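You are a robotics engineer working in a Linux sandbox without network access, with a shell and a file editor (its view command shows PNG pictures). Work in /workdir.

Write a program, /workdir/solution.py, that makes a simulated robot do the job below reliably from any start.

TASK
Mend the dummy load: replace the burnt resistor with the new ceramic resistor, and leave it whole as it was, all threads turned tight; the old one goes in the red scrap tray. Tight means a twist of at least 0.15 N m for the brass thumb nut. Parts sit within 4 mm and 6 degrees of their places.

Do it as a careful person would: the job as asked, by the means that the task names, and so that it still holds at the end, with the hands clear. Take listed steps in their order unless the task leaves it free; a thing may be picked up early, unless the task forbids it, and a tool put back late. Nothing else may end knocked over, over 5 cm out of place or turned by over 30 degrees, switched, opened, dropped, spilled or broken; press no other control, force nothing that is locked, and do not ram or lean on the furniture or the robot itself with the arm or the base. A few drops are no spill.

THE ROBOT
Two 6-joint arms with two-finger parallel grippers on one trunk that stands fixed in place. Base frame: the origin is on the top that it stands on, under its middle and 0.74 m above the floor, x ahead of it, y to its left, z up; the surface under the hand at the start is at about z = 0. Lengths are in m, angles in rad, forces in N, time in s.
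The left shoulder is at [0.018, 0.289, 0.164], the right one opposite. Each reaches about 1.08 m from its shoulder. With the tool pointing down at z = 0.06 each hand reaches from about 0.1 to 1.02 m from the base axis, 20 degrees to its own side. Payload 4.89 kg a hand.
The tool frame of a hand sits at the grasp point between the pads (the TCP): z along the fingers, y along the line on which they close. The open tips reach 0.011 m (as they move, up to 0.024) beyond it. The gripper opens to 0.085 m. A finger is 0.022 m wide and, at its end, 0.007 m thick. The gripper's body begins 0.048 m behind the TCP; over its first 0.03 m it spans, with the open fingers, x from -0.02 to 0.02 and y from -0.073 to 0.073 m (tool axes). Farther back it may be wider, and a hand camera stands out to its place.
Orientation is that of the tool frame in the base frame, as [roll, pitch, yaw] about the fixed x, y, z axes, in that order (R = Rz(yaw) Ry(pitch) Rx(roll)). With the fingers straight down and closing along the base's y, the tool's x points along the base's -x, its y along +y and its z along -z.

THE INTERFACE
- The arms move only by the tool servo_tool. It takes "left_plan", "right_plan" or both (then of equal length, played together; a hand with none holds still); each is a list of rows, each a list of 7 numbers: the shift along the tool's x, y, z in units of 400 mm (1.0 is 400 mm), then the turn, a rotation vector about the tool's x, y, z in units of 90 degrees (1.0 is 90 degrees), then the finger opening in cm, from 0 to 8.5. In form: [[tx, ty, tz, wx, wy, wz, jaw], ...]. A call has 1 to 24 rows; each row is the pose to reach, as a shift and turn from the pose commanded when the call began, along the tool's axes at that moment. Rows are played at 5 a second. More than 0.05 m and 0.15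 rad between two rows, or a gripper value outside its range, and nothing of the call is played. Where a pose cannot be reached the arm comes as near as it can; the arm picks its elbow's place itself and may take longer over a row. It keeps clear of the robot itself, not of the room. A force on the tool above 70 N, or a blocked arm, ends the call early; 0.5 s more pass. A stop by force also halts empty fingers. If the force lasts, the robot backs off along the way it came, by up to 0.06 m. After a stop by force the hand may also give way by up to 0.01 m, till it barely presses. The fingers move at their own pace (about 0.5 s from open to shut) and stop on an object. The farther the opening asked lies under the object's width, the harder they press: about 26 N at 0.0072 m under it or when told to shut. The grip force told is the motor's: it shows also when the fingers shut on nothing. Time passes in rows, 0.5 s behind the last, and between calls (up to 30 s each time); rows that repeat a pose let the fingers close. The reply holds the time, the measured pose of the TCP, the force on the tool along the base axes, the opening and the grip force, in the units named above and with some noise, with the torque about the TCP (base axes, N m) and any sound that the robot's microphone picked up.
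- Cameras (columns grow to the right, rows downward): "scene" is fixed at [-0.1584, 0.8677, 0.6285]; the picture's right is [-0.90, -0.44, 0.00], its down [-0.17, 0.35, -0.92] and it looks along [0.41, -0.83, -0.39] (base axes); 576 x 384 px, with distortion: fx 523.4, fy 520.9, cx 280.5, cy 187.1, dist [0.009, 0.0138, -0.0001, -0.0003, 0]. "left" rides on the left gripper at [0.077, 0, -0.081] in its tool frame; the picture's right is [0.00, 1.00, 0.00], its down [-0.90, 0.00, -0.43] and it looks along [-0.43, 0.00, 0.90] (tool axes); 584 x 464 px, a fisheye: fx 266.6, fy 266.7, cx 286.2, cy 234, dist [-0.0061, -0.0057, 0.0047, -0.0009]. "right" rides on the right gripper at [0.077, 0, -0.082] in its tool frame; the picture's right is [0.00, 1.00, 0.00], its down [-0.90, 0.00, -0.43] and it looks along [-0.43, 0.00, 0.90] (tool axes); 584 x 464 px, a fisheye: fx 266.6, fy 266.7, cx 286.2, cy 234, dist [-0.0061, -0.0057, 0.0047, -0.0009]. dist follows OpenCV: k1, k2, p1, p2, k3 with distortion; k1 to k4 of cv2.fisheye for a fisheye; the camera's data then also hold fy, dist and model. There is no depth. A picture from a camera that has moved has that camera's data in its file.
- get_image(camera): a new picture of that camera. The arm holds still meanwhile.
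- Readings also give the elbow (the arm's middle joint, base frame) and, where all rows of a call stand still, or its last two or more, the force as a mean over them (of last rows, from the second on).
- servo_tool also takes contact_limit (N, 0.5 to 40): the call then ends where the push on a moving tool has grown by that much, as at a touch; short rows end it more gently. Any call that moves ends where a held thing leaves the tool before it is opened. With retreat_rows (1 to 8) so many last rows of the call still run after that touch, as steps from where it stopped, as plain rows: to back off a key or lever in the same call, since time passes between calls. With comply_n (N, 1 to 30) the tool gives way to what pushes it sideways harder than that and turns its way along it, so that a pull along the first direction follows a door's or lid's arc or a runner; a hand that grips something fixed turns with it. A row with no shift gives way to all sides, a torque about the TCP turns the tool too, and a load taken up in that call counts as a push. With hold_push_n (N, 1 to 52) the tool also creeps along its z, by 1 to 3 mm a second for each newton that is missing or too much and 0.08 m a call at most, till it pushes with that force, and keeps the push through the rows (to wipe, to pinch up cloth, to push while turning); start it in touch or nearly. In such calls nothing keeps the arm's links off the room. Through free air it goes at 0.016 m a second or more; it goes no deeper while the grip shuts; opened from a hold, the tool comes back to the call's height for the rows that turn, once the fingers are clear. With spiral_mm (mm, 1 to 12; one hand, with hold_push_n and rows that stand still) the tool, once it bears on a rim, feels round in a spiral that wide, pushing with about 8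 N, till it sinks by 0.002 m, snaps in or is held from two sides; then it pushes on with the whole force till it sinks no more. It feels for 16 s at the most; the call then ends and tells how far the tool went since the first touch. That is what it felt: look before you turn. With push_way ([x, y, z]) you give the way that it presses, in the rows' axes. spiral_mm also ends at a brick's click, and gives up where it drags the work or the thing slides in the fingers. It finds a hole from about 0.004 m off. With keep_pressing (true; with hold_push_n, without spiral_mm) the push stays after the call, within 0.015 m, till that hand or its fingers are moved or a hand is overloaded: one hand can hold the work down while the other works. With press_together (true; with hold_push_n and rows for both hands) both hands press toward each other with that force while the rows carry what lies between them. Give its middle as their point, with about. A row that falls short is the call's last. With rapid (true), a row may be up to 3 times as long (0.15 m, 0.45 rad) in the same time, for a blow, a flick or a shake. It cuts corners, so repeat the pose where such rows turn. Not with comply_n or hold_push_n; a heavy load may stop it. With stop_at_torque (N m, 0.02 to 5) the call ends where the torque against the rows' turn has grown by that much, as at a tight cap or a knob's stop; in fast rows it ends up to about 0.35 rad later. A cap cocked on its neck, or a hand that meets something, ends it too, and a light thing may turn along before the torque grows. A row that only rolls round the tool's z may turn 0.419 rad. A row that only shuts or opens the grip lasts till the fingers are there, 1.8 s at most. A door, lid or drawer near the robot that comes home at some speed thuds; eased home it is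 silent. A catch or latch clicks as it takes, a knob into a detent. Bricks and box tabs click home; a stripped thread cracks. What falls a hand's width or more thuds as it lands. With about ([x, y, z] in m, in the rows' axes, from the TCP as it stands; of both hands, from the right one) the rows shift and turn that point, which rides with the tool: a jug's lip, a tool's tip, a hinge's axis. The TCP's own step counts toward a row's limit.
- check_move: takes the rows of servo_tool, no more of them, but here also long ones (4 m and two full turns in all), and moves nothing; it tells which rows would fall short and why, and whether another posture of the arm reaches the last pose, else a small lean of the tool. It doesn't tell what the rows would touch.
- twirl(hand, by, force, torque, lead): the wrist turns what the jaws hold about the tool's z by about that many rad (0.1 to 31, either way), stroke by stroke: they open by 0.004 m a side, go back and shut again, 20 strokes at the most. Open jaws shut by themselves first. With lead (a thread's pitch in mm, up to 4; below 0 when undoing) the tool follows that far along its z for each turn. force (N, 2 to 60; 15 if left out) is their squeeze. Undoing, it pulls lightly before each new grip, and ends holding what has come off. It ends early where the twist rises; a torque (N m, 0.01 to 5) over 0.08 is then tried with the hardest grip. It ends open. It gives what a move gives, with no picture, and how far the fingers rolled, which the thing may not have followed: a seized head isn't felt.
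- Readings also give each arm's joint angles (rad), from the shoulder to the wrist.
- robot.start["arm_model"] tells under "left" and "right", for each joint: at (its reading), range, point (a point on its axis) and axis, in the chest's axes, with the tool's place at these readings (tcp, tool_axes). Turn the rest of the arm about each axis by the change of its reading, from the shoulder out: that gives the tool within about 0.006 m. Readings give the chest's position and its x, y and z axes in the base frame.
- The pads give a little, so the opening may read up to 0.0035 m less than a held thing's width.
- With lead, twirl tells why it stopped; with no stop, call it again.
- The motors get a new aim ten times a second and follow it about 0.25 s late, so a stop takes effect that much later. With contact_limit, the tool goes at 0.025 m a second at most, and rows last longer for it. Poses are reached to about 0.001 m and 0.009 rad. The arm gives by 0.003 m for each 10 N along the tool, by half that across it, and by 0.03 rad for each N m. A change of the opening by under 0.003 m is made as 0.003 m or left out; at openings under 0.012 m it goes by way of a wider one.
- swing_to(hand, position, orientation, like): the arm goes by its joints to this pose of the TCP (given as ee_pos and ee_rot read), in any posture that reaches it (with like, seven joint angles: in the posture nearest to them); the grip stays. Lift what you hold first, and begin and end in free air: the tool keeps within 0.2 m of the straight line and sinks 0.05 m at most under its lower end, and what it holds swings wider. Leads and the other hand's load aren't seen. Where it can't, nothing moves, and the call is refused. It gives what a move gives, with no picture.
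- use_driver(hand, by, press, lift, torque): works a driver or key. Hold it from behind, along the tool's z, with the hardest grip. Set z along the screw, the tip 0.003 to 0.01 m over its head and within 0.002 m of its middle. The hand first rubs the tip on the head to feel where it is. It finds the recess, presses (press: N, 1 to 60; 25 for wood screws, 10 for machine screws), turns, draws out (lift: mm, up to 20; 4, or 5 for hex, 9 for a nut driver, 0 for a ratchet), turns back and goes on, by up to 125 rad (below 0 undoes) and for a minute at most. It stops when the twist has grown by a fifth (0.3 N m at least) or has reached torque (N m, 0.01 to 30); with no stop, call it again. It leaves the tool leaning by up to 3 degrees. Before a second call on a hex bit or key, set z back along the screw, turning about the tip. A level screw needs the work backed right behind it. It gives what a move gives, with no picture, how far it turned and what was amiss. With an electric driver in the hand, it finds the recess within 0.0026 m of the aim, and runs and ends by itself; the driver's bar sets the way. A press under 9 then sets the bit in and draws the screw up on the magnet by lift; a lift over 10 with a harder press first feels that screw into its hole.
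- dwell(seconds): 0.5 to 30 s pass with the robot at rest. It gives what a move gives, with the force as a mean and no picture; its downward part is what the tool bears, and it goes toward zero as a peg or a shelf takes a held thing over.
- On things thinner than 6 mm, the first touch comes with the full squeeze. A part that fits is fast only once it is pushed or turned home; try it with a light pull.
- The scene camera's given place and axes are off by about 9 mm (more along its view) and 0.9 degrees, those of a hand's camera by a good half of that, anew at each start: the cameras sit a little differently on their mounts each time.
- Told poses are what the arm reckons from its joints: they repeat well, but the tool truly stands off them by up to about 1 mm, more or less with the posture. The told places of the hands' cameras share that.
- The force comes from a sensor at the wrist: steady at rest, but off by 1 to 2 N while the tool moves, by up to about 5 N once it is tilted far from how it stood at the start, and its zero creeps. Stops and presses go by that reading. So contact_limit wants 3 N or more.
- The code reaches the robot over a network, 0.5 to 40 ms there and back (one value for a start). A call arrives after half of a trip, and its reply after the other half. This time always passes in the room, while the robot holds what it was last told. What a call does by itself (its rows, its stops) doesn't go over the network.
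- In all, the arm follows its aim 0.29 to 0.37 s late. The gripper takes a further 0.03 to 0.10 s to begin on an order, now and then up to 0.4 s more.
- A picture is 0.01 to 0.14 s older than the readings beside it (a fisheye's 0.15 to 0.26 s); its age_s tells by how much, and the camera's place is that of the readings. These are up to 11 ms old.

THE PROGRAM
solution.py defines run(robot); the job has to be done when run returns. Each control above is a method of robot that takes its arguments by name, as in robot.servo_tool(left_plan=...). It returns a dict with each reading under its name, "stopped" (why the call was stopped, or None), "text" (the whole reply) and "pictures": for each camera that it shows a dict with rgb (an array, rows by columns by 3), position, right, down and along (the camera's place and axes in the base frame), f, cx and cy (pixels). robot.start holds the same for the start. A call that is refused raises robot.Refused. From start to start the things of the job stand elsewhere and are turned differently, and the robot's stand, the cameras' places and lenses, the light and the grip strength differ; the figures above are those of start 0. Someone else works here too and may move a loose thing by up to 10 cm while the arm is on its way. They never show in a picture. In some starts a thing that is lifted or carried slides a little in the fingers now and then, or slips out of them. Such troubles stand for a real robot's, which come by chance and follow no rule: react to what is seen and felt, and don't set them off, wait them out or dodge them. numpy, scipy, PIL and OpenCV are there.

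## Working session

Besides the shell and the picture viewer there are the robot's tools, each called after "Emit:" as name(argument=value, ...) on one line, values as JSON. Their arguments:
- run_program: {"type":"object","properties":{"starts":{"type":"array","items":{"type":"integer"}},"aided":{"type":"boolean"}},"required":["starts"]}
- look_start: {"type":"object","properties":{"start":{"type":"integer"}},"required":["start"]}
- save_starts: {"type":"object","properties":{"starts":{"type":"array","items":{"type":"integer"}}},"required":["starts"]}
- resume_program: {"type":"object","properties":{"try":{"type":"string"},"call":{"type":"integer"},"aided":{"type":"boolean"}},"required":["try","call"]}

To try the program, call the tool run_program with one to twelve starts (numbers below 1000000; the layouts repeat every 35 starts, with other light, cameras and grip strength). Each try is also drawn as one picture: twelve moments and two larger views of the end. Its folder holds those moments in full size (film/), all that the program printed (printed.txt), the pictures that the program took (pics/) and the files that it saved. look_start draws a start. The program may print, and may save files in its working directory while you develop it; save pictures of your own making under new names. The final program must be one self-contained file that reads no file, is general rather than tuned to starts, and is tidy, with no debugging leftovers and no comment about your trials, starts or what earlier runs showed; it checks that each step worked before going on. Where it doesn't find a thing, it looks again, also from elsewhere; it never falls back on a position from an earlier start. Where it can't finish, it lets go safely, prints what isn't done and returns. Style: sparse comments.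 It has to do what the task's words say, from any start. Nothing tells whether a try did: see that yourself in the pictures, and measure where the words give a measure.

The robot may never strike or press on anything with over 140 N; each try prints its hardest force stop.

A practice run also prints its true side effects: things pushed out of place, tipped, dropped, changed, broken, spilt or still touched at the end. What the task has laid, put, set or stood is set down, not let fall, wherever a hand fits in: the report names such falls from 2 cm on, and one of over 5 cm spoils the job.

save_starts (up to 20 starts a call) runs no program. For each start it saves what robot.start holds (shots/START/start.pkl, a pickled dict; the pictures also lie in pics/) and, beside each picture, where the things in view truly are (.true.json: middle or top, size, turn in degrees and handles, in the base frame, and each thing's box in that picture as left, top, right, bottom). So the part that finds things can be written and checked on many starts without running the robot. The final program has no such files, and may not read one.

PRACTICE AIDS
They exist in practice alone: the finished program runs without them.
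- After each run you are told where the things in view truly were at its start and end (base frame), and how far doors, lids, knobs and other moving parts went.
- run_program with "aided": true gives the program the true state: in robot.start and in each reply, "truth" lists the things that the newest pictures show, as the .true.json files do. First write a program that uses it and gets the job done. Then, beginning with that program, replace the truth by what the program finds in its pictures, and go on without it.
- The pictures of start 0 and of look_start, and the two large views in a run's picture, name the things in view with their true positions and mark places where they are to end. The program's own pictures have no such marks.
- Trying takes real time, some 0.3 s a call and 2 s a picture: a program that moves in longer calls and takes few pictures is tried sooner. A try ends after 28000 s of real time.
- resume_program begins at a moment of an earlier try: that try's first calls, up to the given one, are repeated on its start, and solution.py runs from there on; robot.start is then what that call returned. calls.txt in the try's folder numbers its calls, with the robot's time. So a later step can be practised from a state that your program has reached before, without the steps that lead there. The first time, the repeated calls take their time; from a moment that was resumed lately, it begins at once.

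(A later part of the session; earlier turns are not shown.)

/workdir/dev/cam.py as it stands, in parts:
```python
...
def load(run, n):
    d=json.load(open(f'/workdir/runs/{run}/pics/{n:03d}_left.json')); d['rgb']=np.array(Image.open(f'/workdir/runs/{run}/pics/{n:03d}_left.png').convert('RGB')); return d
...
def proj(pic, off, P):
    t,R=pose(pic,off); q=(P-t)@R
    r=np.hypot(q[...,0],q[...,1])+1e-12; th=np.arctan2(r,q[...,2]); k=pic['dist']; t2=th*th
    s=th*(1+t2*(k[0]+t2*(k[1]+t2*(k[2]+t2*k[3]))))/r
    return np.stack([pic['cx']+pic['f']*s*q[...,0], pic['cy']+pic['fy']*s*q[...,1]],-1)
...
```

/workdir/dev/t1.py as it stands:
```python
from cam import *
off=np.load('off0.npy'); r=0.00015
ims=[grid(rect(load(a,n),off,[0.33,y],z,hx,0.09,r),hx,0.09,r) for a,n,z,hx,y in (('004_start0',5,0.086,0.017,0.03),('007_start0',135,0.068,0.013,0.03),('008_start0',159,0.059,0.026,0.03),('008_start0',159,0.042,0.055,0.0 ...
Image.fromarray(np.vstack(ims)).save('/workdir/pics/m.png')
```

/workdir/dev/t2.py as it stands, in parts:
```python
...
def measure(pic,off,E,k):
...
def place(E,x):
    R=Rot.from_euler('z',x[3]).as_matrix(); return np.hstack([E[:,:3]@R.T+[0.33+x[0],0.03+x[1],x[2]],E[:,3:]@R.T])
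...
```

Emit:
run_program(starts=[0,1,4,7,21,34], aided=true)

```text
start 0: the program ran to its end; ended at 63 s after 67 calls; force stops 0; side effects: none; picture: runs/009_start0/film.png
truly, at the start (base frame, m): ceramic resistor middle [0.438, -0.095, 0.019], turned 76.0 degrees; grey vented hood middle [0.33, 0.03, 0.057], turned -90.0 degrees; brass thumb nut middle [0.33, 0.094, 0.079], turned -90.0 degrees; brass thumb nut middle [0.33, -0.034, 0.079], turned -90.0 degrees; red scrap tray top [0.255, -0.185, 0.014], turned -90.0 degrees; dummy load leaflet middle [0.583, -0.036, 0.133], turned -92.0 degrees; finned heat sink middle [0.329, 0.021, 0.049], turned -90.0 degrees; green job board middle [0.32, 0.03, 0.012], turned -90.0 degrees; red scrap tray middle [0.255, -0.185, 0.022], turned -90.0 degrees
truly, at the end (base frame, m): ceramic resistor middle [0.438, -0.095, 0.019], turned 76.0 degrees; grey vented hood middle [0.33, 0.03, 0.057], turned -90.0 degrees; brass thumb nut middle [0.33, 0.094, 0.079], turned -91.0 degrees; brass thumb nut middle [0.33, -0.034, 0.079], turned -90.0 degrees; red scrap tray top [0.255, -0.185, 0.014], turned -90.0 degrees; finned heat sink middle [0.329, 0.021, 0.049], turned -90.0 degrees; green job board middle [0.32, 0.03, 0.012], turned -90.0 degrees; duster middle [0.302, 0.501, 0.018], its own corners [[0.232, 0.476, 0.001], [0.18, 0.528, 0.007], [0.45, 0.507, 0.001], [0.328, 0.386, 0.001]], 28% lying open; dummy load leaflet middle [0.583, -0.036, 0.133], turned -92.0 degrees; red scrap tray middle [0.255, -0.185, 0.022], turned -90.0 degrees
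0.  -0.2] rot [-3.142, 0.0, 1.574] F [0.3, 0.8, 0.5] M [-0.11, 0.02, 0.0] op 0.0852 0.0 stop None []
v t 20.1 p [ 0.3301 -0.0305  0.1202] err [ 0.1 -0.5  0.2] rot [3.141, 0.0, 1.574] F [0.1, 1.1, -0.1] M [-0.15, 0.03, -0.01] op 0.0852 0.0 stop None []
v t 24.2 p [0.2702 0.0299 0.1296] err [ 0.2 -0.1 -0.4] rot [3.136, 0.002, 0.005] F [-0.1, 0.2, -0.1] M [0.02, -0.03, -0.02] op 0.0852 0.1 stop None []
v t 28.9 p [0.3304 0.0293 0.1298] err [ 0.4 -0.7 -0.2] rot [-3.138, 0.0, 2.093] F [-0.8, 0.3, 0.0] M [-0.04, -0.13, -0.02] op 0.0852 0.1 stop None []
v t 34.4 p [0.3306 0.0293 0.1301] err [ 0.6 -0.7  0.1] rot [-3.142, 0.002, -1.571] F [-0.6, 0.9, -0.4] M [-0.12, -0.11, -0.02] op 0.0852 0.1 stop None []
v t 36.5 p [0.3298 0.0894 0.1197] err [-0.2 -0.6 -0.3] rot [-3.142, 0.001, -1.569] F [-0.2, -0.3, 0.0] M [0.06, -0.05, -0.01] op 0.0852 0.0 stop None []
v t 40.6 p [0.3302 0.0938 0.1145] err [ 0.2 -0.2 -0.5] rot [-3.141, 0.0, 3.142] F [-0.2, 0.0, 0.3] M [0.02, -0.03, -0.04] op 0.0852 0.1 stop None []
v t 43.0 p [ 0.3303 -0.0344  0.1148] err [ 0.3 -0.4 -0.2] rot [3.141, 0.0, -3.142] F [-0.2, 0.7, 0.0] M [-0.08, -0.04, -0.02] op 0.0852 0.0 stop None []
j t 45.9 p [0.2802 0.2291 0.0993] err [ 0.2 -0.9 -0.7] rot [-3.14, 0.002, 3.14] F [-0.3, 0.2, 0.2] M [-0.01, -0.08, -0.03] op 0.0 19.9 stop None []
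j t 48.0 p [0.2802 0.2291 0.0993] err [ 0.2 -0.9 -0.7] rot [-3.14, 0.002, 3.14] F [-0.2, 0.2, 0.1] M [-0.01, -0.06, -0.03] op 0.0161 0.0 stop None []
j t 50.1 p [0.2802 0.2291 0.0993] err [ 0.2 -0.9 -0.7] rot [-3.14, 0.002, 3.14] F [-0.3, 0.1, 0.2] M [0.02, -0.08, -0.03] op 0.024 0.1 stop None []
j t 52.2 p [0.2802 0.2291 0.0993] err [ 0.2 -0.9 -0.7] rot [-3.14, 0.002, 3.14] F [-0.3, 0.1, 0.4] M [0.01, -0.08, -0.03] op 0.034 0.0 stop None []
j t 54.3 p [0.2802 0.2291 0.0993] err [ 0.2 -0.9 -0.7] rot [-3.14, 0.002, 3.14] F [-0.4, 0.3, 0.4] M [-0.02, -0.08, -0.03] op 0.04 0.1 stop None []
j t 56.5 p [0.2802 0.2291 0.0993] err [ 0.2 -0.9 -0.7] rot [-3.14, 0.002, 3.14] F [-0.3, 0.1, 0.1] M [0.0, -0.09, -0.03] op 0.0499 0.1 stop None []
j t 58.4 p [0.2802 0.2291 0.0993] err [ 0.2 -0.9 -0.7] rot [-3.14, 0.002, 3.14] F [-0.2, 0.1, 0.3] M [0.01, -0.06, -0.03] op 0.0559 0.0 stop None []
j t 60.5 p [0.2802 0.2291 0.0993] err [ 0.2 -0.9 -0.7] rot [-3.14, 0.002, 3.14] F [-0.2, 0.0, 0.1] M [0.03, -0.06, -0.03] op 0.0701 0.1 stop None []
j t 63.0 p [0.2802 0.2291 0.0993] err [ 0.2 -0.9 -0.7] rot [-3.14, 0.002, 3.14] F [-0.2, 0.3, 0.2] M [-0.02, -0.06, -0.02] op 0.0852 0.0 stop None []

start 1: the program ran to its end; ended at 63 s after 67 calls; force stops 0; side effects: none; picture: runs/009_start1/film.png
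truly, at the start (base frame, m): ceramic resistor middle [0.388, 0.033, 0.019], turned 64.0 degrees; grey vented hood middle [0.28, 0.08, 0.057], turned -90.0 degrees; brass thumb nut middle [0.28, 0.144, 0.079], turned -90.0 degrees; brass thumb nut middle [0.28, 0.016, 0.079], turned -90.0 degrees; red scrap tray top [0.205, -0.135, 0.014], turned -90.0 degrees; dummy load leaflet middle [0.54, 0.057, 0.133], turned -89.0 degrees
truly, at the end (base frame, m): ceramic resistor middle [0.388, 0.033, 0.019], turned 64.0 degrees; grey vented hood middle [0.28, 0.08, 0.057], turned -90.0 degrees; brass thumb nut middle [0.28, 0.144, 0.079], turned -91.0 degrees; brass thumb nut middle [0.28, 0.016, 0.079], turned -90.0 degrees; red scrap tray top [0.205, -0.135, 0.014], turned -90.0 degrees; finned heat sink middle [0.279, 0.071, 0.049], turned -90.0 degrees; green job board middle [0.27, 0.08, 0.012], turned -90.0 degrees; duster middle [0.252, 0.551, 0.018], its own corners [[0.182, 0.526, 0.001], [0.13, 0.578, 0.007], [0.4, 0.556, 0.001], [0.278, 0.436, 0.001]], 28% lying open; dummy load leaflet middle [0.54, 0.057, 0.133], turned -89.0 degrees; red scrap tray middle [0.205, -0.135, 0.022], turned -90.0 degrees
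-0.2 -0.8  0.5] rot [-3.14, 0.0, 1.573] F [0.6, -0.4, 0.2] M [0.07, 0.06, 0.0] op 0.0853 0.1 stop None []
v t 20.4 p [0.2802 0.019  0.12  ] err [ 0.2 -1.   0. ] rot [-3.14, 0.0, 1.573] F [0.1, 0.2, -0.5] M [-0.02, 0.0, 0.0] op 0.0853 0.0 stop None []
v t 24.5 p [0.2202 0.0792 0.1304] err [ 0.2 -0.8  0.4] rot [3.137, 0.0, 0.005] F [0.3, -0.5, -0.2] M [0.08, 0.03, 0.0] op 0.0853 0.1 stop None []
v t 29.2 p [0.2799 0.0799 0.1303] err [-0.1 -0.1  0.3] rot [3.14, 0.003, 2.091] F [-0.2, -0.5, 0.0] M [0.06, -0.04, 0.0] op 0.0853 0.0 stop None []
v t 34.8 p [0.2801 0.0792 0.1307] err [ 0.1 -0.8  0.7] rot [3.14, 0.0, -1.569] F [-0.1, 0.1, 0.0] M [-0.02, -0.01, 0.0] op 0.0853 0.0 stop None []
v t 36.9 p [0.2804 0.139  0.1202] err [ 0.4 -1.   0.2] rot [3.14, 0.0, -1.569] F [-0.1, -0.3, 0.1] M [0.03, -0.02, -0.01] op 0.0853 0.0 stop None []
v t 41.0 p [0.28   0.1432 0.1147] err [ 0.  -0.8 -0.3] rot [3.141, -0.002, -3.138] F [0.0, 0.0, 0.2] M [0.02, -0.02, 0.01] op 0.0853 0.0 stop None []
v t 43.3 p [0.2798 0.0157 0.1157] err [-0.2 -0.3  0.7] rot [-3.142, -0.002, -3.138] F [-0.3, -0.3, -0.4] M [0.03, -0.05, 0.0] op 0.0853 0.1 stop None []
j t 46.4 p [0.2297 0.2794 0.1003] err [-0.3 -0.6  0.3] rot [-3.14, -0.004, -3.138] F [0.2, -0.3, -0.3] M [0.03, 0.01, -0.01] op 0.0 26.5 stop None []
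j t 48.5 p [0.2297 0.2794 0.1003] err [-0.3 -0.6  0.3] rot [-3.14, -0.004, -3.138] F [0.0, -0.5, -0.5] M [0.06, -0.02, -0.01] op 0.0159 0.0 stop None []
j t 50.6 p [0.2297 0.2794 0.1002] err [-0.3 -0.6  0.2] rot [-3.14, -0.004, -3.138] F [0.1, -0.4, -0.5] M [0.05, 0.0, -0.01] op 0.024 0.0 stop None []
j t 52.7 p [0.2297 0.2794 0.1002] err [-0.3 -0.6  0.2] rot [-3.14, -0.004, -3.138] F [0.4, 0.1, -0.3] M [-0.02, 0.04, -0.02] op 0.034 0.2 stop None []
j t 54.9 p [0.2297 0.2794 0.1002] err [-0.3 -0.6  0.2] rot [-3.14, -0.004, -3.138] F [0.4, -0.1, -0.7] M [0.01, 0.05, -0.02] op 0.04 0.1 stop None []
j t 57.0 p [0.2297 0.2794 0.1003] err [-0.3 -0.6  0.3] rot [-3.14, -0.004, -3.138] F [0.1, -0.5, -0.5] M [0.06, 0.0, -0.01] op 0.05 0.1 stop None []
j t 59.1 p [0.2297 0.2794 0.1002] err [-0.3 -0.6  0.2] rot [-3.14, -0.004, -3.138] F [0.4, -0.4, -0.6] M [0.05, 0.04, -0.02] op 0.056 0.1 stop None []
j t 61.2 p [0.2297 0.2794 0.1002] err [-0.3 -0.6  0.2] rot [-3.14, -0.004, -3.138] F [0.5, -0.4, -0.4] M [0.05, 0.06, -0.01] op 0.07 0.1 stop None []
j t 63.4 p [0.2297 0.2794 0.1002] err [-0.3 -0.6  0.2] rot [-3.14, -0.004, -3.138] F [0.6, -0.5, -0.5] M [0.06, 0.08, -0.02] op 0.0853 0.1 stop None []

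start 4: the program ran to its end; ended at 63 s after 67 calls; force stops 0; side effects: none; picture: runs/009_start4/film.png
truly, at the start (base frame, m): ceramic resistor middle [0.349, -0.011, 0.019], turned 50.0 degrees; grey vented hood middle [0.33, 0.13, 0.057], turned -90.0 degrees; brass thumb nut middle [0.33, 0.194, 0.079], turned -90.0 degrees; brass thumb nut middle [0.33, 0.066, 0.079], turned -90.0 degrees; red scrap tray top [0.255, -0.085, 0.014], turned -90.0 degrees; dummy load leaflet middle [0.595, 0.154, 0.133], turned -91.0 degrees; finned heat sink middle [0.33, 0.121, 0.049], turned -90.0 degrees; duster middle [0.302, 0.601, 0.018], its own corners [[0.232, 0.576, 0.001], [0.18, 0.628, 0.007], [0.45, 0.606, 0.001], [0.328, 0.486, 0.001]], 28% lying open; red scrap tray middle [0.255, -0.085, 0.022], turned -90.0 degrees; green job board middle [0.32, 0.13, 0.012], turned -90.0 degrees
truly, at the end (base frame, m): ceramic resistor middle [0.349, -0.011, 0.019], turned 50.0 degrees; grey vented hood middle [0.33, 0.13, 0.057], turned -90.0 degrees; brass thumb nut middle [0.33, 0.194, 0.079], turned -91.0 degrees; brass thumb nut middle [0.33, 0.066, 0.079], turned -90.0 degrees; red scrap tray top [0.255, -0.085, 0.014], turned -90.0 degrees; finned heat sink middle [0.329, 0.121, 0.049], turned -90.0 degrees; green job board middle [0.32, 0.13, 0.012], turned -90.0 degrees; duster middle [0.302, 0.601, 0.018], its own corners [[0.232, 0.576, 0.001], [0.18, 0.628, 0.007], [0.45, 0.606, 0.001], [0.328, 0.486, 0.001]], 28% lying open; dummy load leaflet middle [0.595, 0.154, 0.133], turned -91.0 degrees; red scrap tray middle [0.255, -0.085, 0.022], turned -90.0 degrees
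0.1295] err [-0.7  0.1 -0.5] rot [-3.14, -0.002, 1.574] F [0.2, 0.0, 0.0] M [0.02, 0.02, 0.02] op 0.085 0.0 stop None []
v t 20.6 p [0.3294 0.0705 0.1199] err [-0.6  0.5 -0.1] rot [-3.14, -0.002, 1.574] F [-0.2, -0.2, 0.0] M [0.02, -0.01, 0.01] op 0.085 0.1 stop None []
v t 24.7 p [0.2693 0.1303 0.1299] err [-0.7  0.3 -0.1] rot [3.137, 0.002, 0.002] F [0.0, -0.3, 0.1] M [0.06, -0.01, 0.0] op 0.085 0.0 stop None []
v t 29.4 p [0.3293 0.1304 0.1297] err [-0.7  0.4 -0.3] rot [-3.14, -0.003, 2.091] F [-0.3, -0.2, 0.3] M [0.01, -0.05, 0.0] op 0.085 0.0 stop None []
v t 34.9 p [0.3292 0.1306 0.1299] err [-0.8  0.6 -0.1] rot [3.14, -0.003, -1.576] F [-0.4, -0.1, 0.1] M [0.03, -0.06, -0.01] op 0.085 0.0 stop None []
v t 37.0 p [0.3297 0.1899 0.1204] err [-0.3 -0.1  0.4] rot [3.14, -0.003, -1.576] F [-0.1, -0.1, 0.2] M [0.02, -0.03, -0.01] op 0.085 0.1 stop None []
v t 41.1 p [0.3296 0.1942 0.1152] err [-0.4  0.2  0.2] rot [-3.141, 0.0, 3.142] F [-0.1, 0.1, 0.2] M [-0.01, -0.01, 0.01] op 0.085 0.0 stop None []
v t 43.4 p [0.3292 0.0667 0.1148] err [-0.8  0.7 -0.2] rot [3.141, 0.0, 3.142] F [-0.1, 0.1, 0.3] M [-0.02, 0.0, 0.0] op 0.085 0.1 stop None []
j t 46.3 p [0.2794 0.3301 0.1   ] err [-0.6  0.1  0. ] rot [3.142, 0.002, 3.142] F [-0.1, -0.2, 0.6] M [0.05, -0.02, 0.0] op 0.0 19.6 stop None []
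j t 48.4 p [0.2794 0.3301 0.1   ] err [-0.6  0.1  0. ] rot [3.142, 0.002, 3.142] F [0.0, -0.1, 0.4] M [0.03, -0.02, 0.0] op 0.016 0.0 stop None []
j t 50.5 p [0.2794 0.3301 0.1   ] err [-0.6  0.1  0. ] rot [3.142, 0.002, 3.142] F [0.0, -0.4, 0.0] M [0.06, -0.01, -0.01] op 0.0242 0.1 stop None []
j t 52.5 p [0.2794 0.3301 0.1   ] err [-0.6  0.1  0. ] rot [3.142, 0.002, 3.142] F [-0.4, -0.4, 0.4] M [0.07, -0.07, 0.01] op 0.0339 0.1 stop None []
j t 54.6 p [0.2794 0.3301 0.1   ] err [-0.6  0.1  0. ] rot [3.142, 0.002, 3.142] F [0.2, -0.1, 0.5] M [0.03, 0.01, -0.01] op 0.0402 0.1 stop None []
j t 56.7 p [0.2794 0.3301 0.1   ] err [-0.6  0.1  0. ] rot [3.142, 0.002, 3.142] F [0.0, -0.5, 0.2] M [0.08, -0.01, -0.01] op 0.0499 0.2 stop None []
j t 58.8 p [0.2794 0.3301 0.1   ] err [-0.6  0.1  0. ] rot [3.142, 0.002, 3.142] F [-0.1, -0.3, 0.3] M [0.06, -0.03, 0.0] op 0.0562 0.0 stop None []
j t 60.9 p [0.2794 0.3301 0.1   ] err [-0.6  0.1  0. ] rot [3.142, 0.002, 3.142] F [-0.2, -0.1, 0.2] M [0.02, -0.04, 0.0] op 0.0698 0.0 stop None []
j t 63.0 p [0.2794 0.3301 0.1   ] err [-0.6  0.1  0. ] rot [3.142, 0.002, 3.142] F [0.3, -0.3, 0.2] M [0.05, 0.03, -0.01] op 0.085 0.2 stop None []

start 7: the program ran to its end; ended at 65 s after 67 calls; force stops 0; side effects: none; picture: runs/009_start7/film.png
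truly, at the start (base frame, m): ceramic resistor middle [0.426, -0.1, 0.019], turned -155.0 degrees; grey vented hood middle [0.33, 0.03, 0.057], turned -90.0 degrees; brass thumb nut middle [0.33, 0.094, 0.079], turned -90.0 degrees; brass thumb nut middle [0.33, -0.034, 0.079], turned -90.0 degrees; red scrap tray top [0.255, -0.185, 0.014], turned -90.0 degrees; dummy load leaflet middle [0.589, 0.073, 0.133], turned -92.0 degrees; finned heat sink middle [0.329, 0.021, 0.049], turned -90.0 degrees; green job board middle [0.32, 0.03, 0.012], turned -90.0 degrees
truly, at the end (base frame, m): ceramic resistor middle [0.426, -0.1, 0.019], turned -155.0 degrees; grey vented hood middle [0.33, 0.03, 0.057], turned -90.0 degrees; brass thumb nut middle [0.33, 0.094, 0.079], turned -91.0 degrees; brass thumb nut middle [0.33, -0.034, 0.079], turned -90.0 degrees; red scrap tray top [0.255, -0.185, 0.014], turned -90.0 degrees; finned heat sink middle [0.329, 0.021, 0.049], turned -90.0 degrees; green job board middle [0.32, 0.03, 0.012], turned -90.0 degrees; duster middle [0.302, 0.501, 0.018], its own corners [[0.232, 0.476, 0.001], [0.18, 0.528, 0.007], [0.45, 0.507, 0.001], [0.328, 0.386, 0.001]], 28% lying open; dummy load leaflet middle [0.589, 0.073, 0.133], turned -92.0 degrees; red scrap tray middle [0.255, -0.185, 0.022], turned -90.0 degrees
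1] err [0.  0.3 0.1] rot [-3.142, 0.005, 1.571] F [0.0, -0.5, 0.6] M [0.08, 0.0, 0.01] op 0.0852 0.1 stop None []
v t 21.2 p [ 0.3298 -0.0304  0.1201] err [-0.2 -0.4  0.1] rot [-3.14, 0.0, 1.571] F [-0.6, 1.1, -0.3] M [-0.14, -0.09, 0.0] op 0.0852 0.0 stop None []
v t 25.4 p [0.2703 0.0298 0.1308] err [ 0.3 -0.2  0.8] rot [3.136, 0.0, 0.005] F [0.0, -0.4, -0.1] M [0.06, -0.02, 0.0] op 0.0852 0.1 stop None []
v t 30.2 p [0.3294 0.0298 0.1304] err [-0.6 -0.2  0.4] rot [-3.14, 0.002, 2.091] F [-1.8, 0.6, 0.3] M [-0.09, -0.26, 0.0] op 0.0852 0.0 stop None []
v t 35.8 p [0.3297 0.0297 0.13  ] err [-0.3 -0.3  0. ] rot [3.142, 0.002, -1.573] F [-0.6, 0.7, 0.3] M [-0.11, -0.08, 0.0] op 0.0852 0.1 stop None []
v t 38.0 p [0.33   0.0898 0.1194] err [ 0.  -0.2 -0.6] rot [3.142, 0.002, -1.573] F [-0.2, 0.1, 0.1] M [-0.02, -0.04, 0.01] op 0.0852 0.1 stop None []
v t 42.2 p [0.3295 0.0937 0.1156] err [-0.5 -0.3  0.6] rot [3.142, 0.002, 3.138] F [-1.3, 0.4, -0.4] M [-0.05, -0.18, 0.0] op 0.0852 0.0 stop None []
v t 44.5 p [ 0.3299 -0.0343  0.1149] err [-0.1 -0.3 -0.1] rot [3.141, 0.002, 3.138] F [-0.2, 1.3, 0.7] M [-0.18, -0.01, 0.0] op 0.0852 0.0 stop None []
j t 47.5 p [0.2801 0.2294 0.0995] err [ 0.1 -0.6 -0.5] rot [3.138, -0.002, 3.138] F [-0.2, -0.1, 0.1] M [0.01, -0.04, 0.0] op 0.0 34.2 stop None []
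j t 49.7 p [0.2801 0.2294 0.0995] err [ 0.1 -0.6 -0.5] rot [-3.137, 0.001, 3.138] F [0.0, 0.0, 0.0] M [0.0, -0.02, 0.01] op 0.016 0.1 stop None []
j t 51.9 p [0.2801 0.2294 0.0995] err [ 0.1 -0.6 -0.5] rot [-3.137, 0.001, 3.138] F [0.0, -0.1, 0.4] M [0.01, -0.01, 0.0] op 0.0241 0.1 stop None []
j t 54.1 p [0.2801 0.2294 0.0995] err [ 0.1 -0.6 -0.5] rot [-3.137, 0.001, 3.138] F [0.2, -0.1, 0.1] M [0.01, 0.02, 0.0] op 0.0341 0.0 stop None []
j t 56.3 p [0.2801 0.2294 0.0995] err [ 0.1 -0.6 -0.5] rot [-3.137, 0.001, 3.138] F [0.1, 0.2, 0.5] M [-0.04, -0.01, 0.0] op 0.04 0.1 stop None []
j t 58.4 p [0.2801 0.2294 0.0995] err [ 0.1 -0.6 -0.5] rot [-3.137, 0.001, 3.138] F [-0.1, 0.3, -0.1] M [-0.04, -0.02, 0.0] op 0.0501 0.1 stop None []
j t 60.6 p [0.2801 0.2294 0.0995] err [ 0.1 -0.6 -0.5] rot [-3.137, 0.001, 3.138] F [-0.2, 0.1, 0.1] M [-0.01, -0.04, 0.01] op 0.056 0.0 stop None []
j t 62.8 p [0.2801 0.2294 0.0995] err [ 0.1 -0.6 -0.5] rot [-3.137, 0.001, 3.138] F [0.1, -0.2, 0.0] M [0.02, -0.01, 0.01] op 0.0699 0.0 stop None []
j t 65.0 p [0.2801 0.2294 0.0995] err [ 0.1 -0.6 -0.5] rot [-3.137, 0.001, 3.138] F [0.2, 0.0, 0.1] M [0.0, 0.01, 0.0] op 0.0848 0.0 stop None []

start 21: the program ran to its end; ended at 63 s after 67 calls; force stops 0; side effects: none; picture: runs/009_start21/film.png
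truly, at the start (base frame, m): ceramic resistor middle [0.409, -0.02, 0.019], turned -161.0 degrees; grey vented hood middle [0.33, -0.02, 0.057], turned -90.0 degrees; brass thumb nut middle [0.33, 0.044, 0.079], turned -90.0 degrees; brass thumb nut middle [0.33, -0.084, 0.079], turned -90.0 degrees; red scrap tray top [0.255, -0.235, 0.014], turned -90.0 degrees; dummy load leaflet middle [0.593, -0.021, 0.133], turned -89.0 degrees; finned heat sink middle [0.33, -0.029, 0.049], turned -90.0 degrees; green job board middle [0.32, -0.02, 0.012], turned -90.0 degrees; red scrap tray middle [0.255, -0.235, 0.022], turned -90.0 degrees
truly, at the end (base frame, m): ceramic resistor middle [0.409, -0.02, 0.019], turned -161.0 degrees; grey vented hood middle [0.33, -0.02, 0.057], turned -90.0 degrees; brass thumb nut middle [0.33, 0.044, 0.079], turned -92.0 degrees; brass thumb nut middle [0.33, -0.084, 0.079], turned -90.0 degrees; red scrap tray top [0.255, -0.235, 0.014], turned -90.0 degrees; finned heat sink middle [0.329, -0.029, 0.049], turned -90.0 degrees; green job board middle [0.32, -0.02, 0.012], turned -90.0 degrees; duster middle [0.302, 0.451, 0.018], its own corners [[0.232, 0.426, 0.001], [0.18, 0.478, 0.007], [0.45, 0.456, 0.001], [0.328, 0.336, 0.001]], 28% lying open; dummy load leaflet middle [0.593, -0.021, 0.133], turned -89.0 degrees; red scrap tray middle [0.255, -0.235, 0.022], turned -90.0 degrees
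 1.574] F [0.5, -0.8, 0.0] M [0.15, 0.06, 0.0] op 0.0852 0.1 stop None []
v t 20.0 p [ 0.3299 -0.0802  0.1196] err [-0.1 -0.2 -0.4] rot [3.142, -0.003, 1.574] F [0.1, -0.2, -0.3] M [0.07, 0.01, 0.0] op 0.0852 0.0 stop None []
v t 24.1 p [ 0.27   -0.0201  0.1299] err [ 0.  -0.1 -0.1] rot [3.141, 0.0, 0.002] F [0.6, -0.6, -0.4] M [0.11, 0.07, -0.01] op 0.0852 0.0 stop None []
v t 28.8 p [ 0.3301 -0.0202  0.1295] err [ 0.1 -0.2 -0.5] rot [-3.138, 0.004, 2.096] F [-0.1, -0.5, -0.3] M [0.1, -0.01, -0.01] op 0.0852 0.1 stop None []
v t 34.3 p [ 0.3299 -0.0202  0.1294] err [-0.1 -0.2 -0.6] rot [3.138, -0.002, -1.574] F [-0.1, -0.7, -0.4] M [0.13, -0.03, -0.02] op 0.0852 0.1 stop None []
v t 36.4 p [0.33   0.0398 0.1198] err [ 0.  -0.2 -0.2] rot [3.138, -0.002, -1.574] F [0.0, -0.6, -0.3] M [0.1, -0.02, 0.02] op 0.0852 0.2 stop None []
v t 40.5 p [0.3298 0.0435 0.115 ] err [-0.2 -0.5  0. ] rot [3.14, -0.004, 3.141] F [0.3, -0.6, -0.1] M [0.11, 0.04, 0.0] op 0.0852 0.1 stop None []
v t 42.9 p [ 0.3301 -0.0842  0.1151] err [ 0.1 -0.2  0.1] rot [3.14, -0.003, -3.141] F [0.0, -0.3, -0.5] M [0.03, 0.0, -0.01] op 0.0852 0.1 stop None []
j t 45.8 p [0.2801 0.1797 0.0997] err [ 0.1 -0.3 -0.3] rot [-3.14, -0.002, 3.142] F [0.3, -0.8, -0.1] M [0.14, 0.04, -0.03] op 0.0 19.1 stop None []
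j t 47.9 p [0.2801 0.1797 0.0997] err [ 0.1 -0.3 -0.3] rot [-3.138, -0.002, 3.142] F [0.4, -0.9, -0.3] M [0.16, 0.05, -0.02] op 0.016 0.1 stop None []
j t 50.0 p [0.2801 0.1797 0.0996] err [ 0.1 -0.3 -0.4] rot [-3.138, -0.002, 3.142] F [0.4, -0.9, -0.2] M [0.16, 0.06, -0.03] op 0.024 0.1 stop None []
j t 52.0 p [0.2801 0.1797 0.0996] err [ 0.1 -0.3 -0.4] rot [-3.138, -0.002, 3.142] F [0.1, -0.8, -0.1] M [0.14, 0.03, -0.02] op 0.034 0.1 stop None []
j t 54.1 p [0.2801 0.1797 0.0996] err [ 0.1 -0.3 -0.4] rot [-3.138, -0.002, 3.142] F [0.3, -0.8, 0.0] M [0.13, 0.06, -0.01] op 0.0399 0.0 stop None []
j t 56.2 p [0.2801 0.1797 0.0996] err [ 0.1 -0.3 -0.4] rot [-3.138, -0.002, 3.142] F [0.3, -0.9, -0.2] M [0.16, 0.05, -0.02] op 0.05 0.0 stop None []
j t 58.3 p [0.2801 0.1797 0.0996] err [ 0.1 -0.3 -0.4] rot [-3.138, -0.002, 3.142] F [0.3, -0.9, -0.2] M [0.14, 0.05, -0.02] op 0.0559 0.1 stop None []
j t 60.4 p [0.2801 0.1797 0.0995] err [ 0.1 -0.3 -0.5] rot [-3.138, -0.002, 3.142] F [-0.1, -0.7, -0.4] M [0.12, -0.01, -0.02] op 0.07 0.0 stop None []
j t 62.5 p [0.2801 0.1797 0.0995] err [ 0.1 -0.3 -0.5] rot [-3.138, -0.002, 3.142] F [0.4, -0.8, -0.1] M [0.15, 0.05, -0.02] op 0.0852 0.1 stop None []

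start 34: the program ran to its end; ended at 64 s after 67 calls; force stops 0; side effects: none; picture: runs/009_start34/film.png
truly, at the start (base frame, m): ceramic resistor middle [0.465, 0.238, 0.019], turned 178.0 degrees; grey vented hood middle [0.38, 0.18, 0.057], turned -90.0 degrees; brass thumb nut middle [0.38, 0.244, 0.079], turned -90.0 degrees; brass thumb nut middle [0.38, 0.116, 0.079], turned -90.0 degrees; red scrap tray top [0.305, -0.035, 0.014], turned -90.0 degrees; dummy load leaflet middle [0.633, 0.214, 0.133], turned -92.0 degrees; red scrap tray middle [0.305, -0.035, 0.022], turned -90.0 degrees; duster middle [0.352, 0.651, 0.018], its own corners [[0.282, 0.626, 0.001], [0.23, 0.678, 0.007], [0.5, 0.656, 0.001], [0.378, 0.536, 0.001]], 28% lying open; finned heat sink middle [0.38, 0.171, 0.049], turned -90.0 degrees; green job board middle [0.37, 0.18, 0.012], turned -90.0 degrees
truly, at the end (base frame, m): ceramic resistor middle [0.465, 0.238, 0.019], turned 178.0 degrees; grey vented hood middle [0.38, 0.18, 0.057], turned -90.0 degrees; brass thumb nut middle [0.38, 0.244, 0.079], turned -91.0 degrees; brass thumb nut middle [0.38, 0.116, 0.079], turned -90.0 degrees; red scrap tray top [0.305, -0.035, 0.014], turned -90.0 degrees; finned heat sink middle [0.38, 0.171, 0.049], turned -90.0 degrees; green job board middle [0.37, 0.18, 0.012], turned -90.0 degrees; duster middle [0.352, 0.651, 0.018], its own corners [[0.282, 0.626, 0.001], [0.23, 0.678, 0.007], [0.5, 0.656, 0.001], [0.378, 0.536, 0.001]], 28% lying open; dummy load leaflet middle [0.633, 0.214, 0.133], turned -92.0 degrees; red scrap tray middle [0.305, -0.035, 0.022], turned -90.0 degrees
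75] F [-0.5, -0.3, 0.2] M [0.07, -0.1, -0.01] op 0.0853 0.0 stop None []
v t 21.0 p [0.3807 0.1207 0.1197] err [ 0.7  0.7 -0.3] rot [3.14, 0.002, 1.576] F [-0.9, -0.2, 0.5] M [0.03, -0.14, -0.02] op 0.0853 0.0 stop None []
v t 25.1 p [0.3208 0.181  0.1295] err [ 0.8  1.  -0.5] rot [3.14, -0.002, 0.005] F [0.0, -0.5, 0.1] M [0.09, -0.02, -0.02] op 0.0853 0.1 stop None []
v t 29.7 p [0.3807 0.1803 0.1302] err [0.7 0.3 0.2] rot [-3.14, -0.002, 2.095] F [-0.4, -0.2, -0.2] M [0.0, -0.07, -0.01] op 0.0853 0.1 stop None []
v t 36.0 p [0.3801 0.1797 0.1295] err [ 0.1 -0.3 -0.5] rot [3.14, 0.002, -1.576] F [-0.2, 0.0, 0.2] M [0.01, -0.05, -0.03] op 0.0853 0.0 stop None []
v t 38.1 p [0.3796 0.24   0.12  ] err [-0.4  0.   0. ] rot [3.14, 0.002, -1.576] F [-0.4, 0.3, 0.2] M [-0.05, -0.07, 0.0] op 0.0853 0.0 stop None []
v t 42.1 p [0.3796 0.2439 0.1146] err [-0.4 -0.1 -0.4] rot [3.141, -0.002, -3.138] F [-0.6, -0.2, 0.4] M [0.03, -0.1, 0.0] op 0.0853 0.1 stop None []
v t 44.4 p [0.38   0.1164 0.1147] err [ 0.   0.4 -0.3] rot [-3.142, -0.002, -3.138] F [-0.8, -0.1, 0.6] M [0.02, -0.1, 0.0] op 0.0853 0.0 stop None []
j t 47.2 p [0.3303 0.3797 0.0998] err [ 0.3 -0.3 -0.2] rot [-3.138, -0.002, -3.138] F [-0.7, -0.3, 0.6] M [0.03, -0.11, -0.02] op 0.0 23.1 stop None []
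j t 49.3 p [0.3303 0.3797 0.0998] err [ 0.3 -0.3 -0.2] rot [-3.138, -0.002, -3.138] F [-0.5, -0.2, 0.6] M [0.01, -0.09, -0.02] op 0.0158 0.0 stop None []
j t 51.3 p [0.3303 0.3797 0.0998] err [ 0.3 -0.3 -0.2] rot [-3.138, -0.002, -3.138] F [-0.5, 0.0, 0.5] M [0.0, -0.08, -0.02] op 0.0241 0.0 stop None []
j t 53.4 p [0.3303 0.3797 0.0998] err [ 0.3 -0.3 -0.2] rot [-3.138, -0.002, -3.138] F [-0.3, -0.7, 0.8] M [0.08, -0.07, -0.02] op 0.0338 0.0 stop None []
j t 55.6 p [0.3303 0.3797 0.0998] err [ 0.3 -0.3 -0.2] rot [-3.138, -0.002, -3.138] F [-0.4, -0.2, 0.4] M [0.02, -0.08, -0.02] op 0.04 0.1 stop None []
j t 57.7 p [0.3303 0.3797 0.0998] err [ 0.3 -0.3 -0.2] rot [-3.138, -0.002, -3.138] F [-0.4, -0.2, 0.3] M [0.01, -0.08, -0.03] op 0.05 0.0 stop None []
j t 59.7 p [0.3303 0.3797 0.0998] err [ 0.3 -0.3 -0.2] rot [-3.138, -0.002, -3.138] F [-0.4, -0.4, 0.6] M [0.05, -0.07, -0.02] op 0.0562 0.0 stop None []
j t 61.8 p [0.3303 0.3797 0.0998] err [ 0.3 -0.3 -0.2] rot [-3.138, -0.002, -3.138] F [-0.4, -0.2, 0.5] M [0.03, -0.07, -0.02] op 0.0698 0.1 stop None []
j t 64.0 p [0.3303 0.3797 0.0998] err [ 0.3 -0.3 -0.2] rot [-3.138, -0.002, -3.138] F [-0.4, -0.3, 0.5] M [0.02, -0.07, -0.02] op 0.0853 0.1 stop None []
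```

```bash
ls /workdir/runs
```

```text
002_start1
004_start0
005_start0
006_start0
007_start0
008_start0
009_start0
009_start1
009_start21
009_start34
009_start4
009_start7
```

```bash
cd /workdir/dev; cat > t3.py <<'E'
from t2 import *
import sys
def L(run,n):
    d=pickle.load(open(f'/workdir/runs/{run}/{n}.pkl','rb')); return d['pic'],d
for st in (0,1,4,7,21,34):
    run=f'009_start{st}'
    D=[L(run,'v%02d'%i) for i in range(13)]; pics=[d[0] for d in D]
    h=[o for o in D[0][1]['truth'] if 'hood' in o['name']][0]['centre']
    x0=np.array([h[0]-0.33,h[1]-0.03,0,0])
    # coarse: grid over camera shift
    def score(off,ps):
        t=0
        for p in ps:
            g=cv2.GaussianBlur(cv2.cvtColor(p['rgb'],cv2.COLOR_RGB2GRAY).astype(np.float32),(0,0),1.0)
            t+=0
        return t
    G=[cv2.cvtColor(p['rgb'],cv2.COLOR_RGB2GRAY).astype(np.float32) for p in pics]
    cen=np.array([[h[0]+sx+dx,h[1]-0.044+0.008*i,0.072] for i in range(12) for sx in(-0.015,0.015) for dx in (-0.005,0,0.005)])
    gap=np.array([[h[0]+sx+dx,h[1]-0.048+0.008*i,0.072] for i in range(13) for sx in(-0.015,0.015) for dx in (-0.005,0,0.005)]+[[h[0]+sx,h[1]-0.044+0.008*i,0.072] for i in range(12) for sx in(-0.025,-0.005,0.005,0.025)]+[[h[0]+sx,h[1]+sy,0.072] for sx in(-0.02,-0.015,-0.01,0.01,0.015,0.02) for sy in (-0.052,0.052)]*3)
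    def smp(i,off,P):
        uv=proj(pics[i],off,P).astype(np.float32); return cv2.remap(G[i],uv[None,:,0],uv[None,:,1],cv2.INTER_LINEAR).mean()
    g=np.arange(-8,8.1,1)*1e-3
    best=max((sum(smp(i,np.array([a,b,c,0,0,0]),gap)-smp(i,np.array([a,b,c,0,0,0]),cen) for i in (1,5)),a,b,c) for a in g for b in g for c in g[::2])
    x=np.array([*x0,*best[1:],0,0,0])
    for it,k in enumerate([3,3,2,2,1.5,1.5,1.5]):
        M=[measure(p,x[4:],place(slots,x),k) for p in pics]
        def f(x): 
            E=place(slots,x); return np.concatenate([((proj(p,x[4:],E[:,:3])-m[0])*m[1]).sum(1)[m[2]] for p,m in zip(pics,M)])
        s=least_squares(f,x,loss='cauchy',f_scale=0.5,x_scale=[1e-3]*3+[1e-2]+[1e-3]*3+[1e-2]*3); x=s.x
    print(st,'dev err',np.round((x[:4]-x0)*1000,2),'off',np.round(x[4:]*1000,1),np.median(np.abs(s.fun)).round(2),len(s.fun))
    np.save(f'off{st}.npy',x[4:])
    out=[]
    for p,m in zip(pics,M):
        g=lambda y:((proj(p,x[4:],place(slots,y)[:,:3])-m[0])*m[1]).sum(1)[m[2]]
        s=least_squares(g,x[:4],loss='cauchy',f_scale=0.5,x_scale=1e-3); out.append((s.x-x[:4])*1000)
    np.set_printoptions(linewidth=200,suppress=True)
    print(np.round(np.array(out).T,1))
E
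python3 t3.py; python3 t1.py
```

```text
0 dev err [-1.06 -0.13  0.54 -0.22] off [-3.9 -4.4  5.  -9.9 -1.9  3.1] 0.24 3112
[[-0.1  0.1  0.1  0.1  0.1 -0.1  0.  -0.1 -0.   0.  -0.2  0.2 -0.3]
 [ 0.   0.  -0.1  0.1 -0.2 -0.2 -0.   0.1  0.1 -0.1 -0.1 -0.  -0.2]
 [-0.3 -0.1 -0.  -0.   0.1 -0.2 -0.1 -0.1  0.1  0.1  0.1 -0.1  0.4]
 [ 0.4  0.6  1.2 -0.5 -2.5  0.1  0.6  0.6  0.5  0.1 -0.  -0.7 -0.5]]
1 dev err [-0.32  0.38  0.51 -0.95] off [ 4.2  4.1 -1.2 10.1  4.9 -8.1] 0.39 3101
[[-0.   0.1  0.  -0.  -0.  -0.1  0.1 -0.1 -0.2 -0.3  0.1  0.1  0. ]
 [-0.   0.   0.1 -0.1  0.1 -0.1 -0.   0.  -0.   0.1 -0.1 -0.1  0. ]
 [-0.1 -0.2  0.2  0.1 -0.6 -0.3 -0.2 -0.4 -0.1 -0.4 -0.4 -0.2  0.2]
 [-0.7  0.1  0.1  1.3 -0.4  0.7  0.   0.8  0.5 -1.  -0.2 -0.   0.2]]
4 dev err [ 0.01 -0.68  0.34 -1.4 ] off [ -7.7   3.5   4.3 -10.6   3.4   7. ] 0.24 3105
[[ 0.1  0.1 -0.   0.  -0.   0.   0.3  0.1 -0.1 -0.2 -0.2 -0.  -0.2]
 [-0.1  0.  -0.1 -0.1 -0.1 -0.1 -0.   0.1  0.1  0.   0.1 -0.1  0.1]
 [-0.2  0.  -0.1  0.   0.  -0.1 -0.2  0.1  0.1 -0.4 -0.1 -0.2  0.4]
 [ 0.4  0.2  1.4 -0.2 -0.4  0.4  0.   0.3  0.6 -0.4  0.1  1.5 -1.9]]
7 dev err [0.84 0.36 1.3  0.28] off [-2.3  3.8  1.7  1.2  7.4  2.9] 0.43 3105
[[-0.1 -0.   0.3  0.2 -0.  -0.3  0.1 -0.1  0.   0.2 -0.1  0.3 -0.1]
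 [-0.1 -0.1  0.1  0.1  0.1 -0.1  0.  -0.1 -0.1  0.   0.  -0.3  0. ]
 [-0.3 -0.3 -0.4 -0.1 -1.  -0.2 -0.4 -0.6 -0.3 -0.3 -0.4 -0.5  0.4]
 [ 2.   0.6  1.3  1.1  1.2 -1.   1.3  1.3  0.1 -1.   0.4 -1.6 -1.6]]
21 dev err [-0.75 -0.57 -3.82  0.22] off [ 1.8 -7.  18.1 -0.7  5.2 -5.3] 0.41 1756
[[-190.2   -4.4   -0.3    3.9    0.9    0.2   -0.1    4.5   -0.2    0.1   -0.    -1.    -1.5]
 [  -0.2    0.     0.2    0.1   -0.1    0.1    0.     0.    -0.8   -0.     0.1   -0.2   -0.1]
 [  38.5    0.2   -0.1   -2.3    3.    -0.1    0.2    0.     0.1   -0.1   -0.2   -0.2    0.1]
 [   1.1   -0.4   -0.3    2.5   -2.1    0.6   -0.4    0.7   -2.4   -0.5    0.7    0.1    0.3]]
34 dev err [-0.49  0.88  0.46  0.56] off [ 2.7 -2.7  2.9  9.   3.   6.3] 0.43 3111
[[-0.  -0.1  0.3  0.1 -0.1  0.   0.  -0.2  0.  -0.   0.1  0.2  0.2]
 [-0.1 -0.   0.1 -0.  -0.1 -0.2  0.   0.1 -0.3  0.3 -0.  -0.1  0.1]
 [-0.1 -0.3 -0.3 -0.2 -0.7 -0.3 -0.3 -0.5 -0.2 -0.4 -0.5 -0.3  0.2]
 [ 0.2  0.4 -1.2  0.   0.9  0.4  0.4  0.2  0.2  0.1  0.5 -1.1  0.8]]
```

View /workdir/pics/m.png

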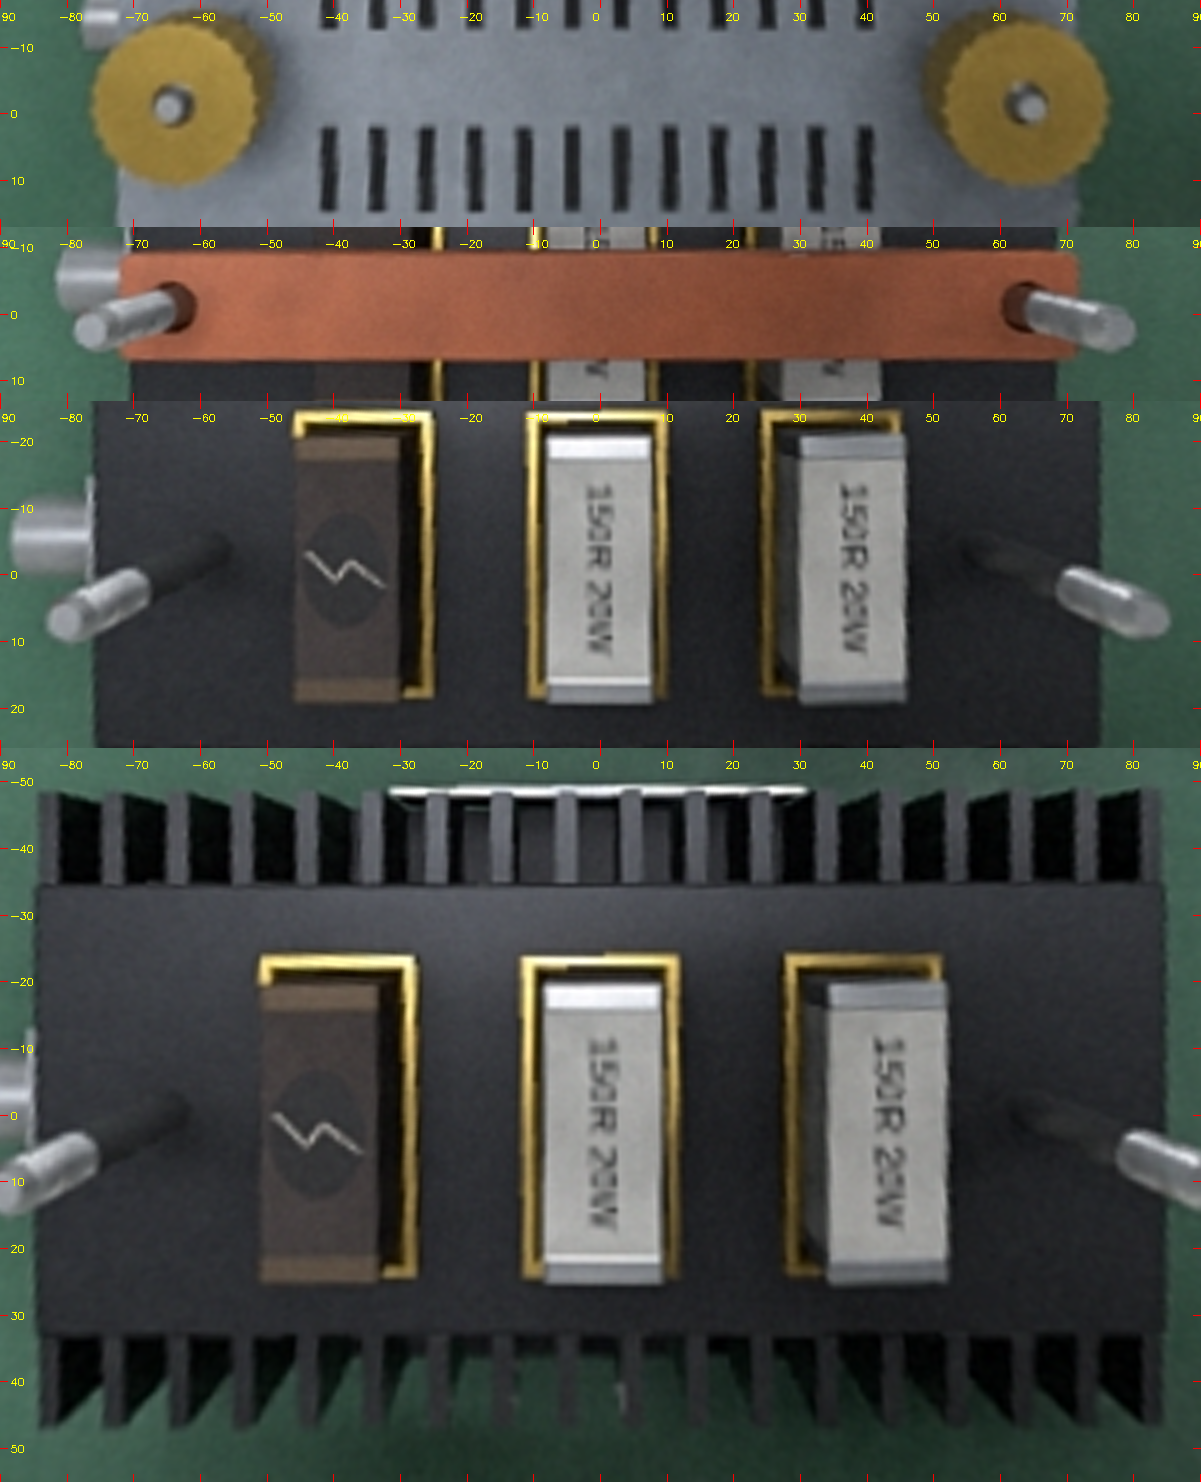

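```bash
cd /workdir
sed -n '116,132p' runs/008_start0/calls.txt
```

```text
116 197.4 s servo_tool
117 198.7 s servo_tool
118 198.7 s get_image
119 200.0 s servo_tool
120 200.0 s get_image
121 203.3 s servo_tool
122 203.3 s get_image
123 204.6 s servo_tool
124 205.7 s servo_tool
125 207.2 s servo_tool
126 208.2 s servo_tool
127 209.5 s servo_tool
128 209.5 s get_image
129 212.6 s servo_tool
130 212.6 s get_image
131 213.7 s servo_tool
132 213.7 s get_image
```

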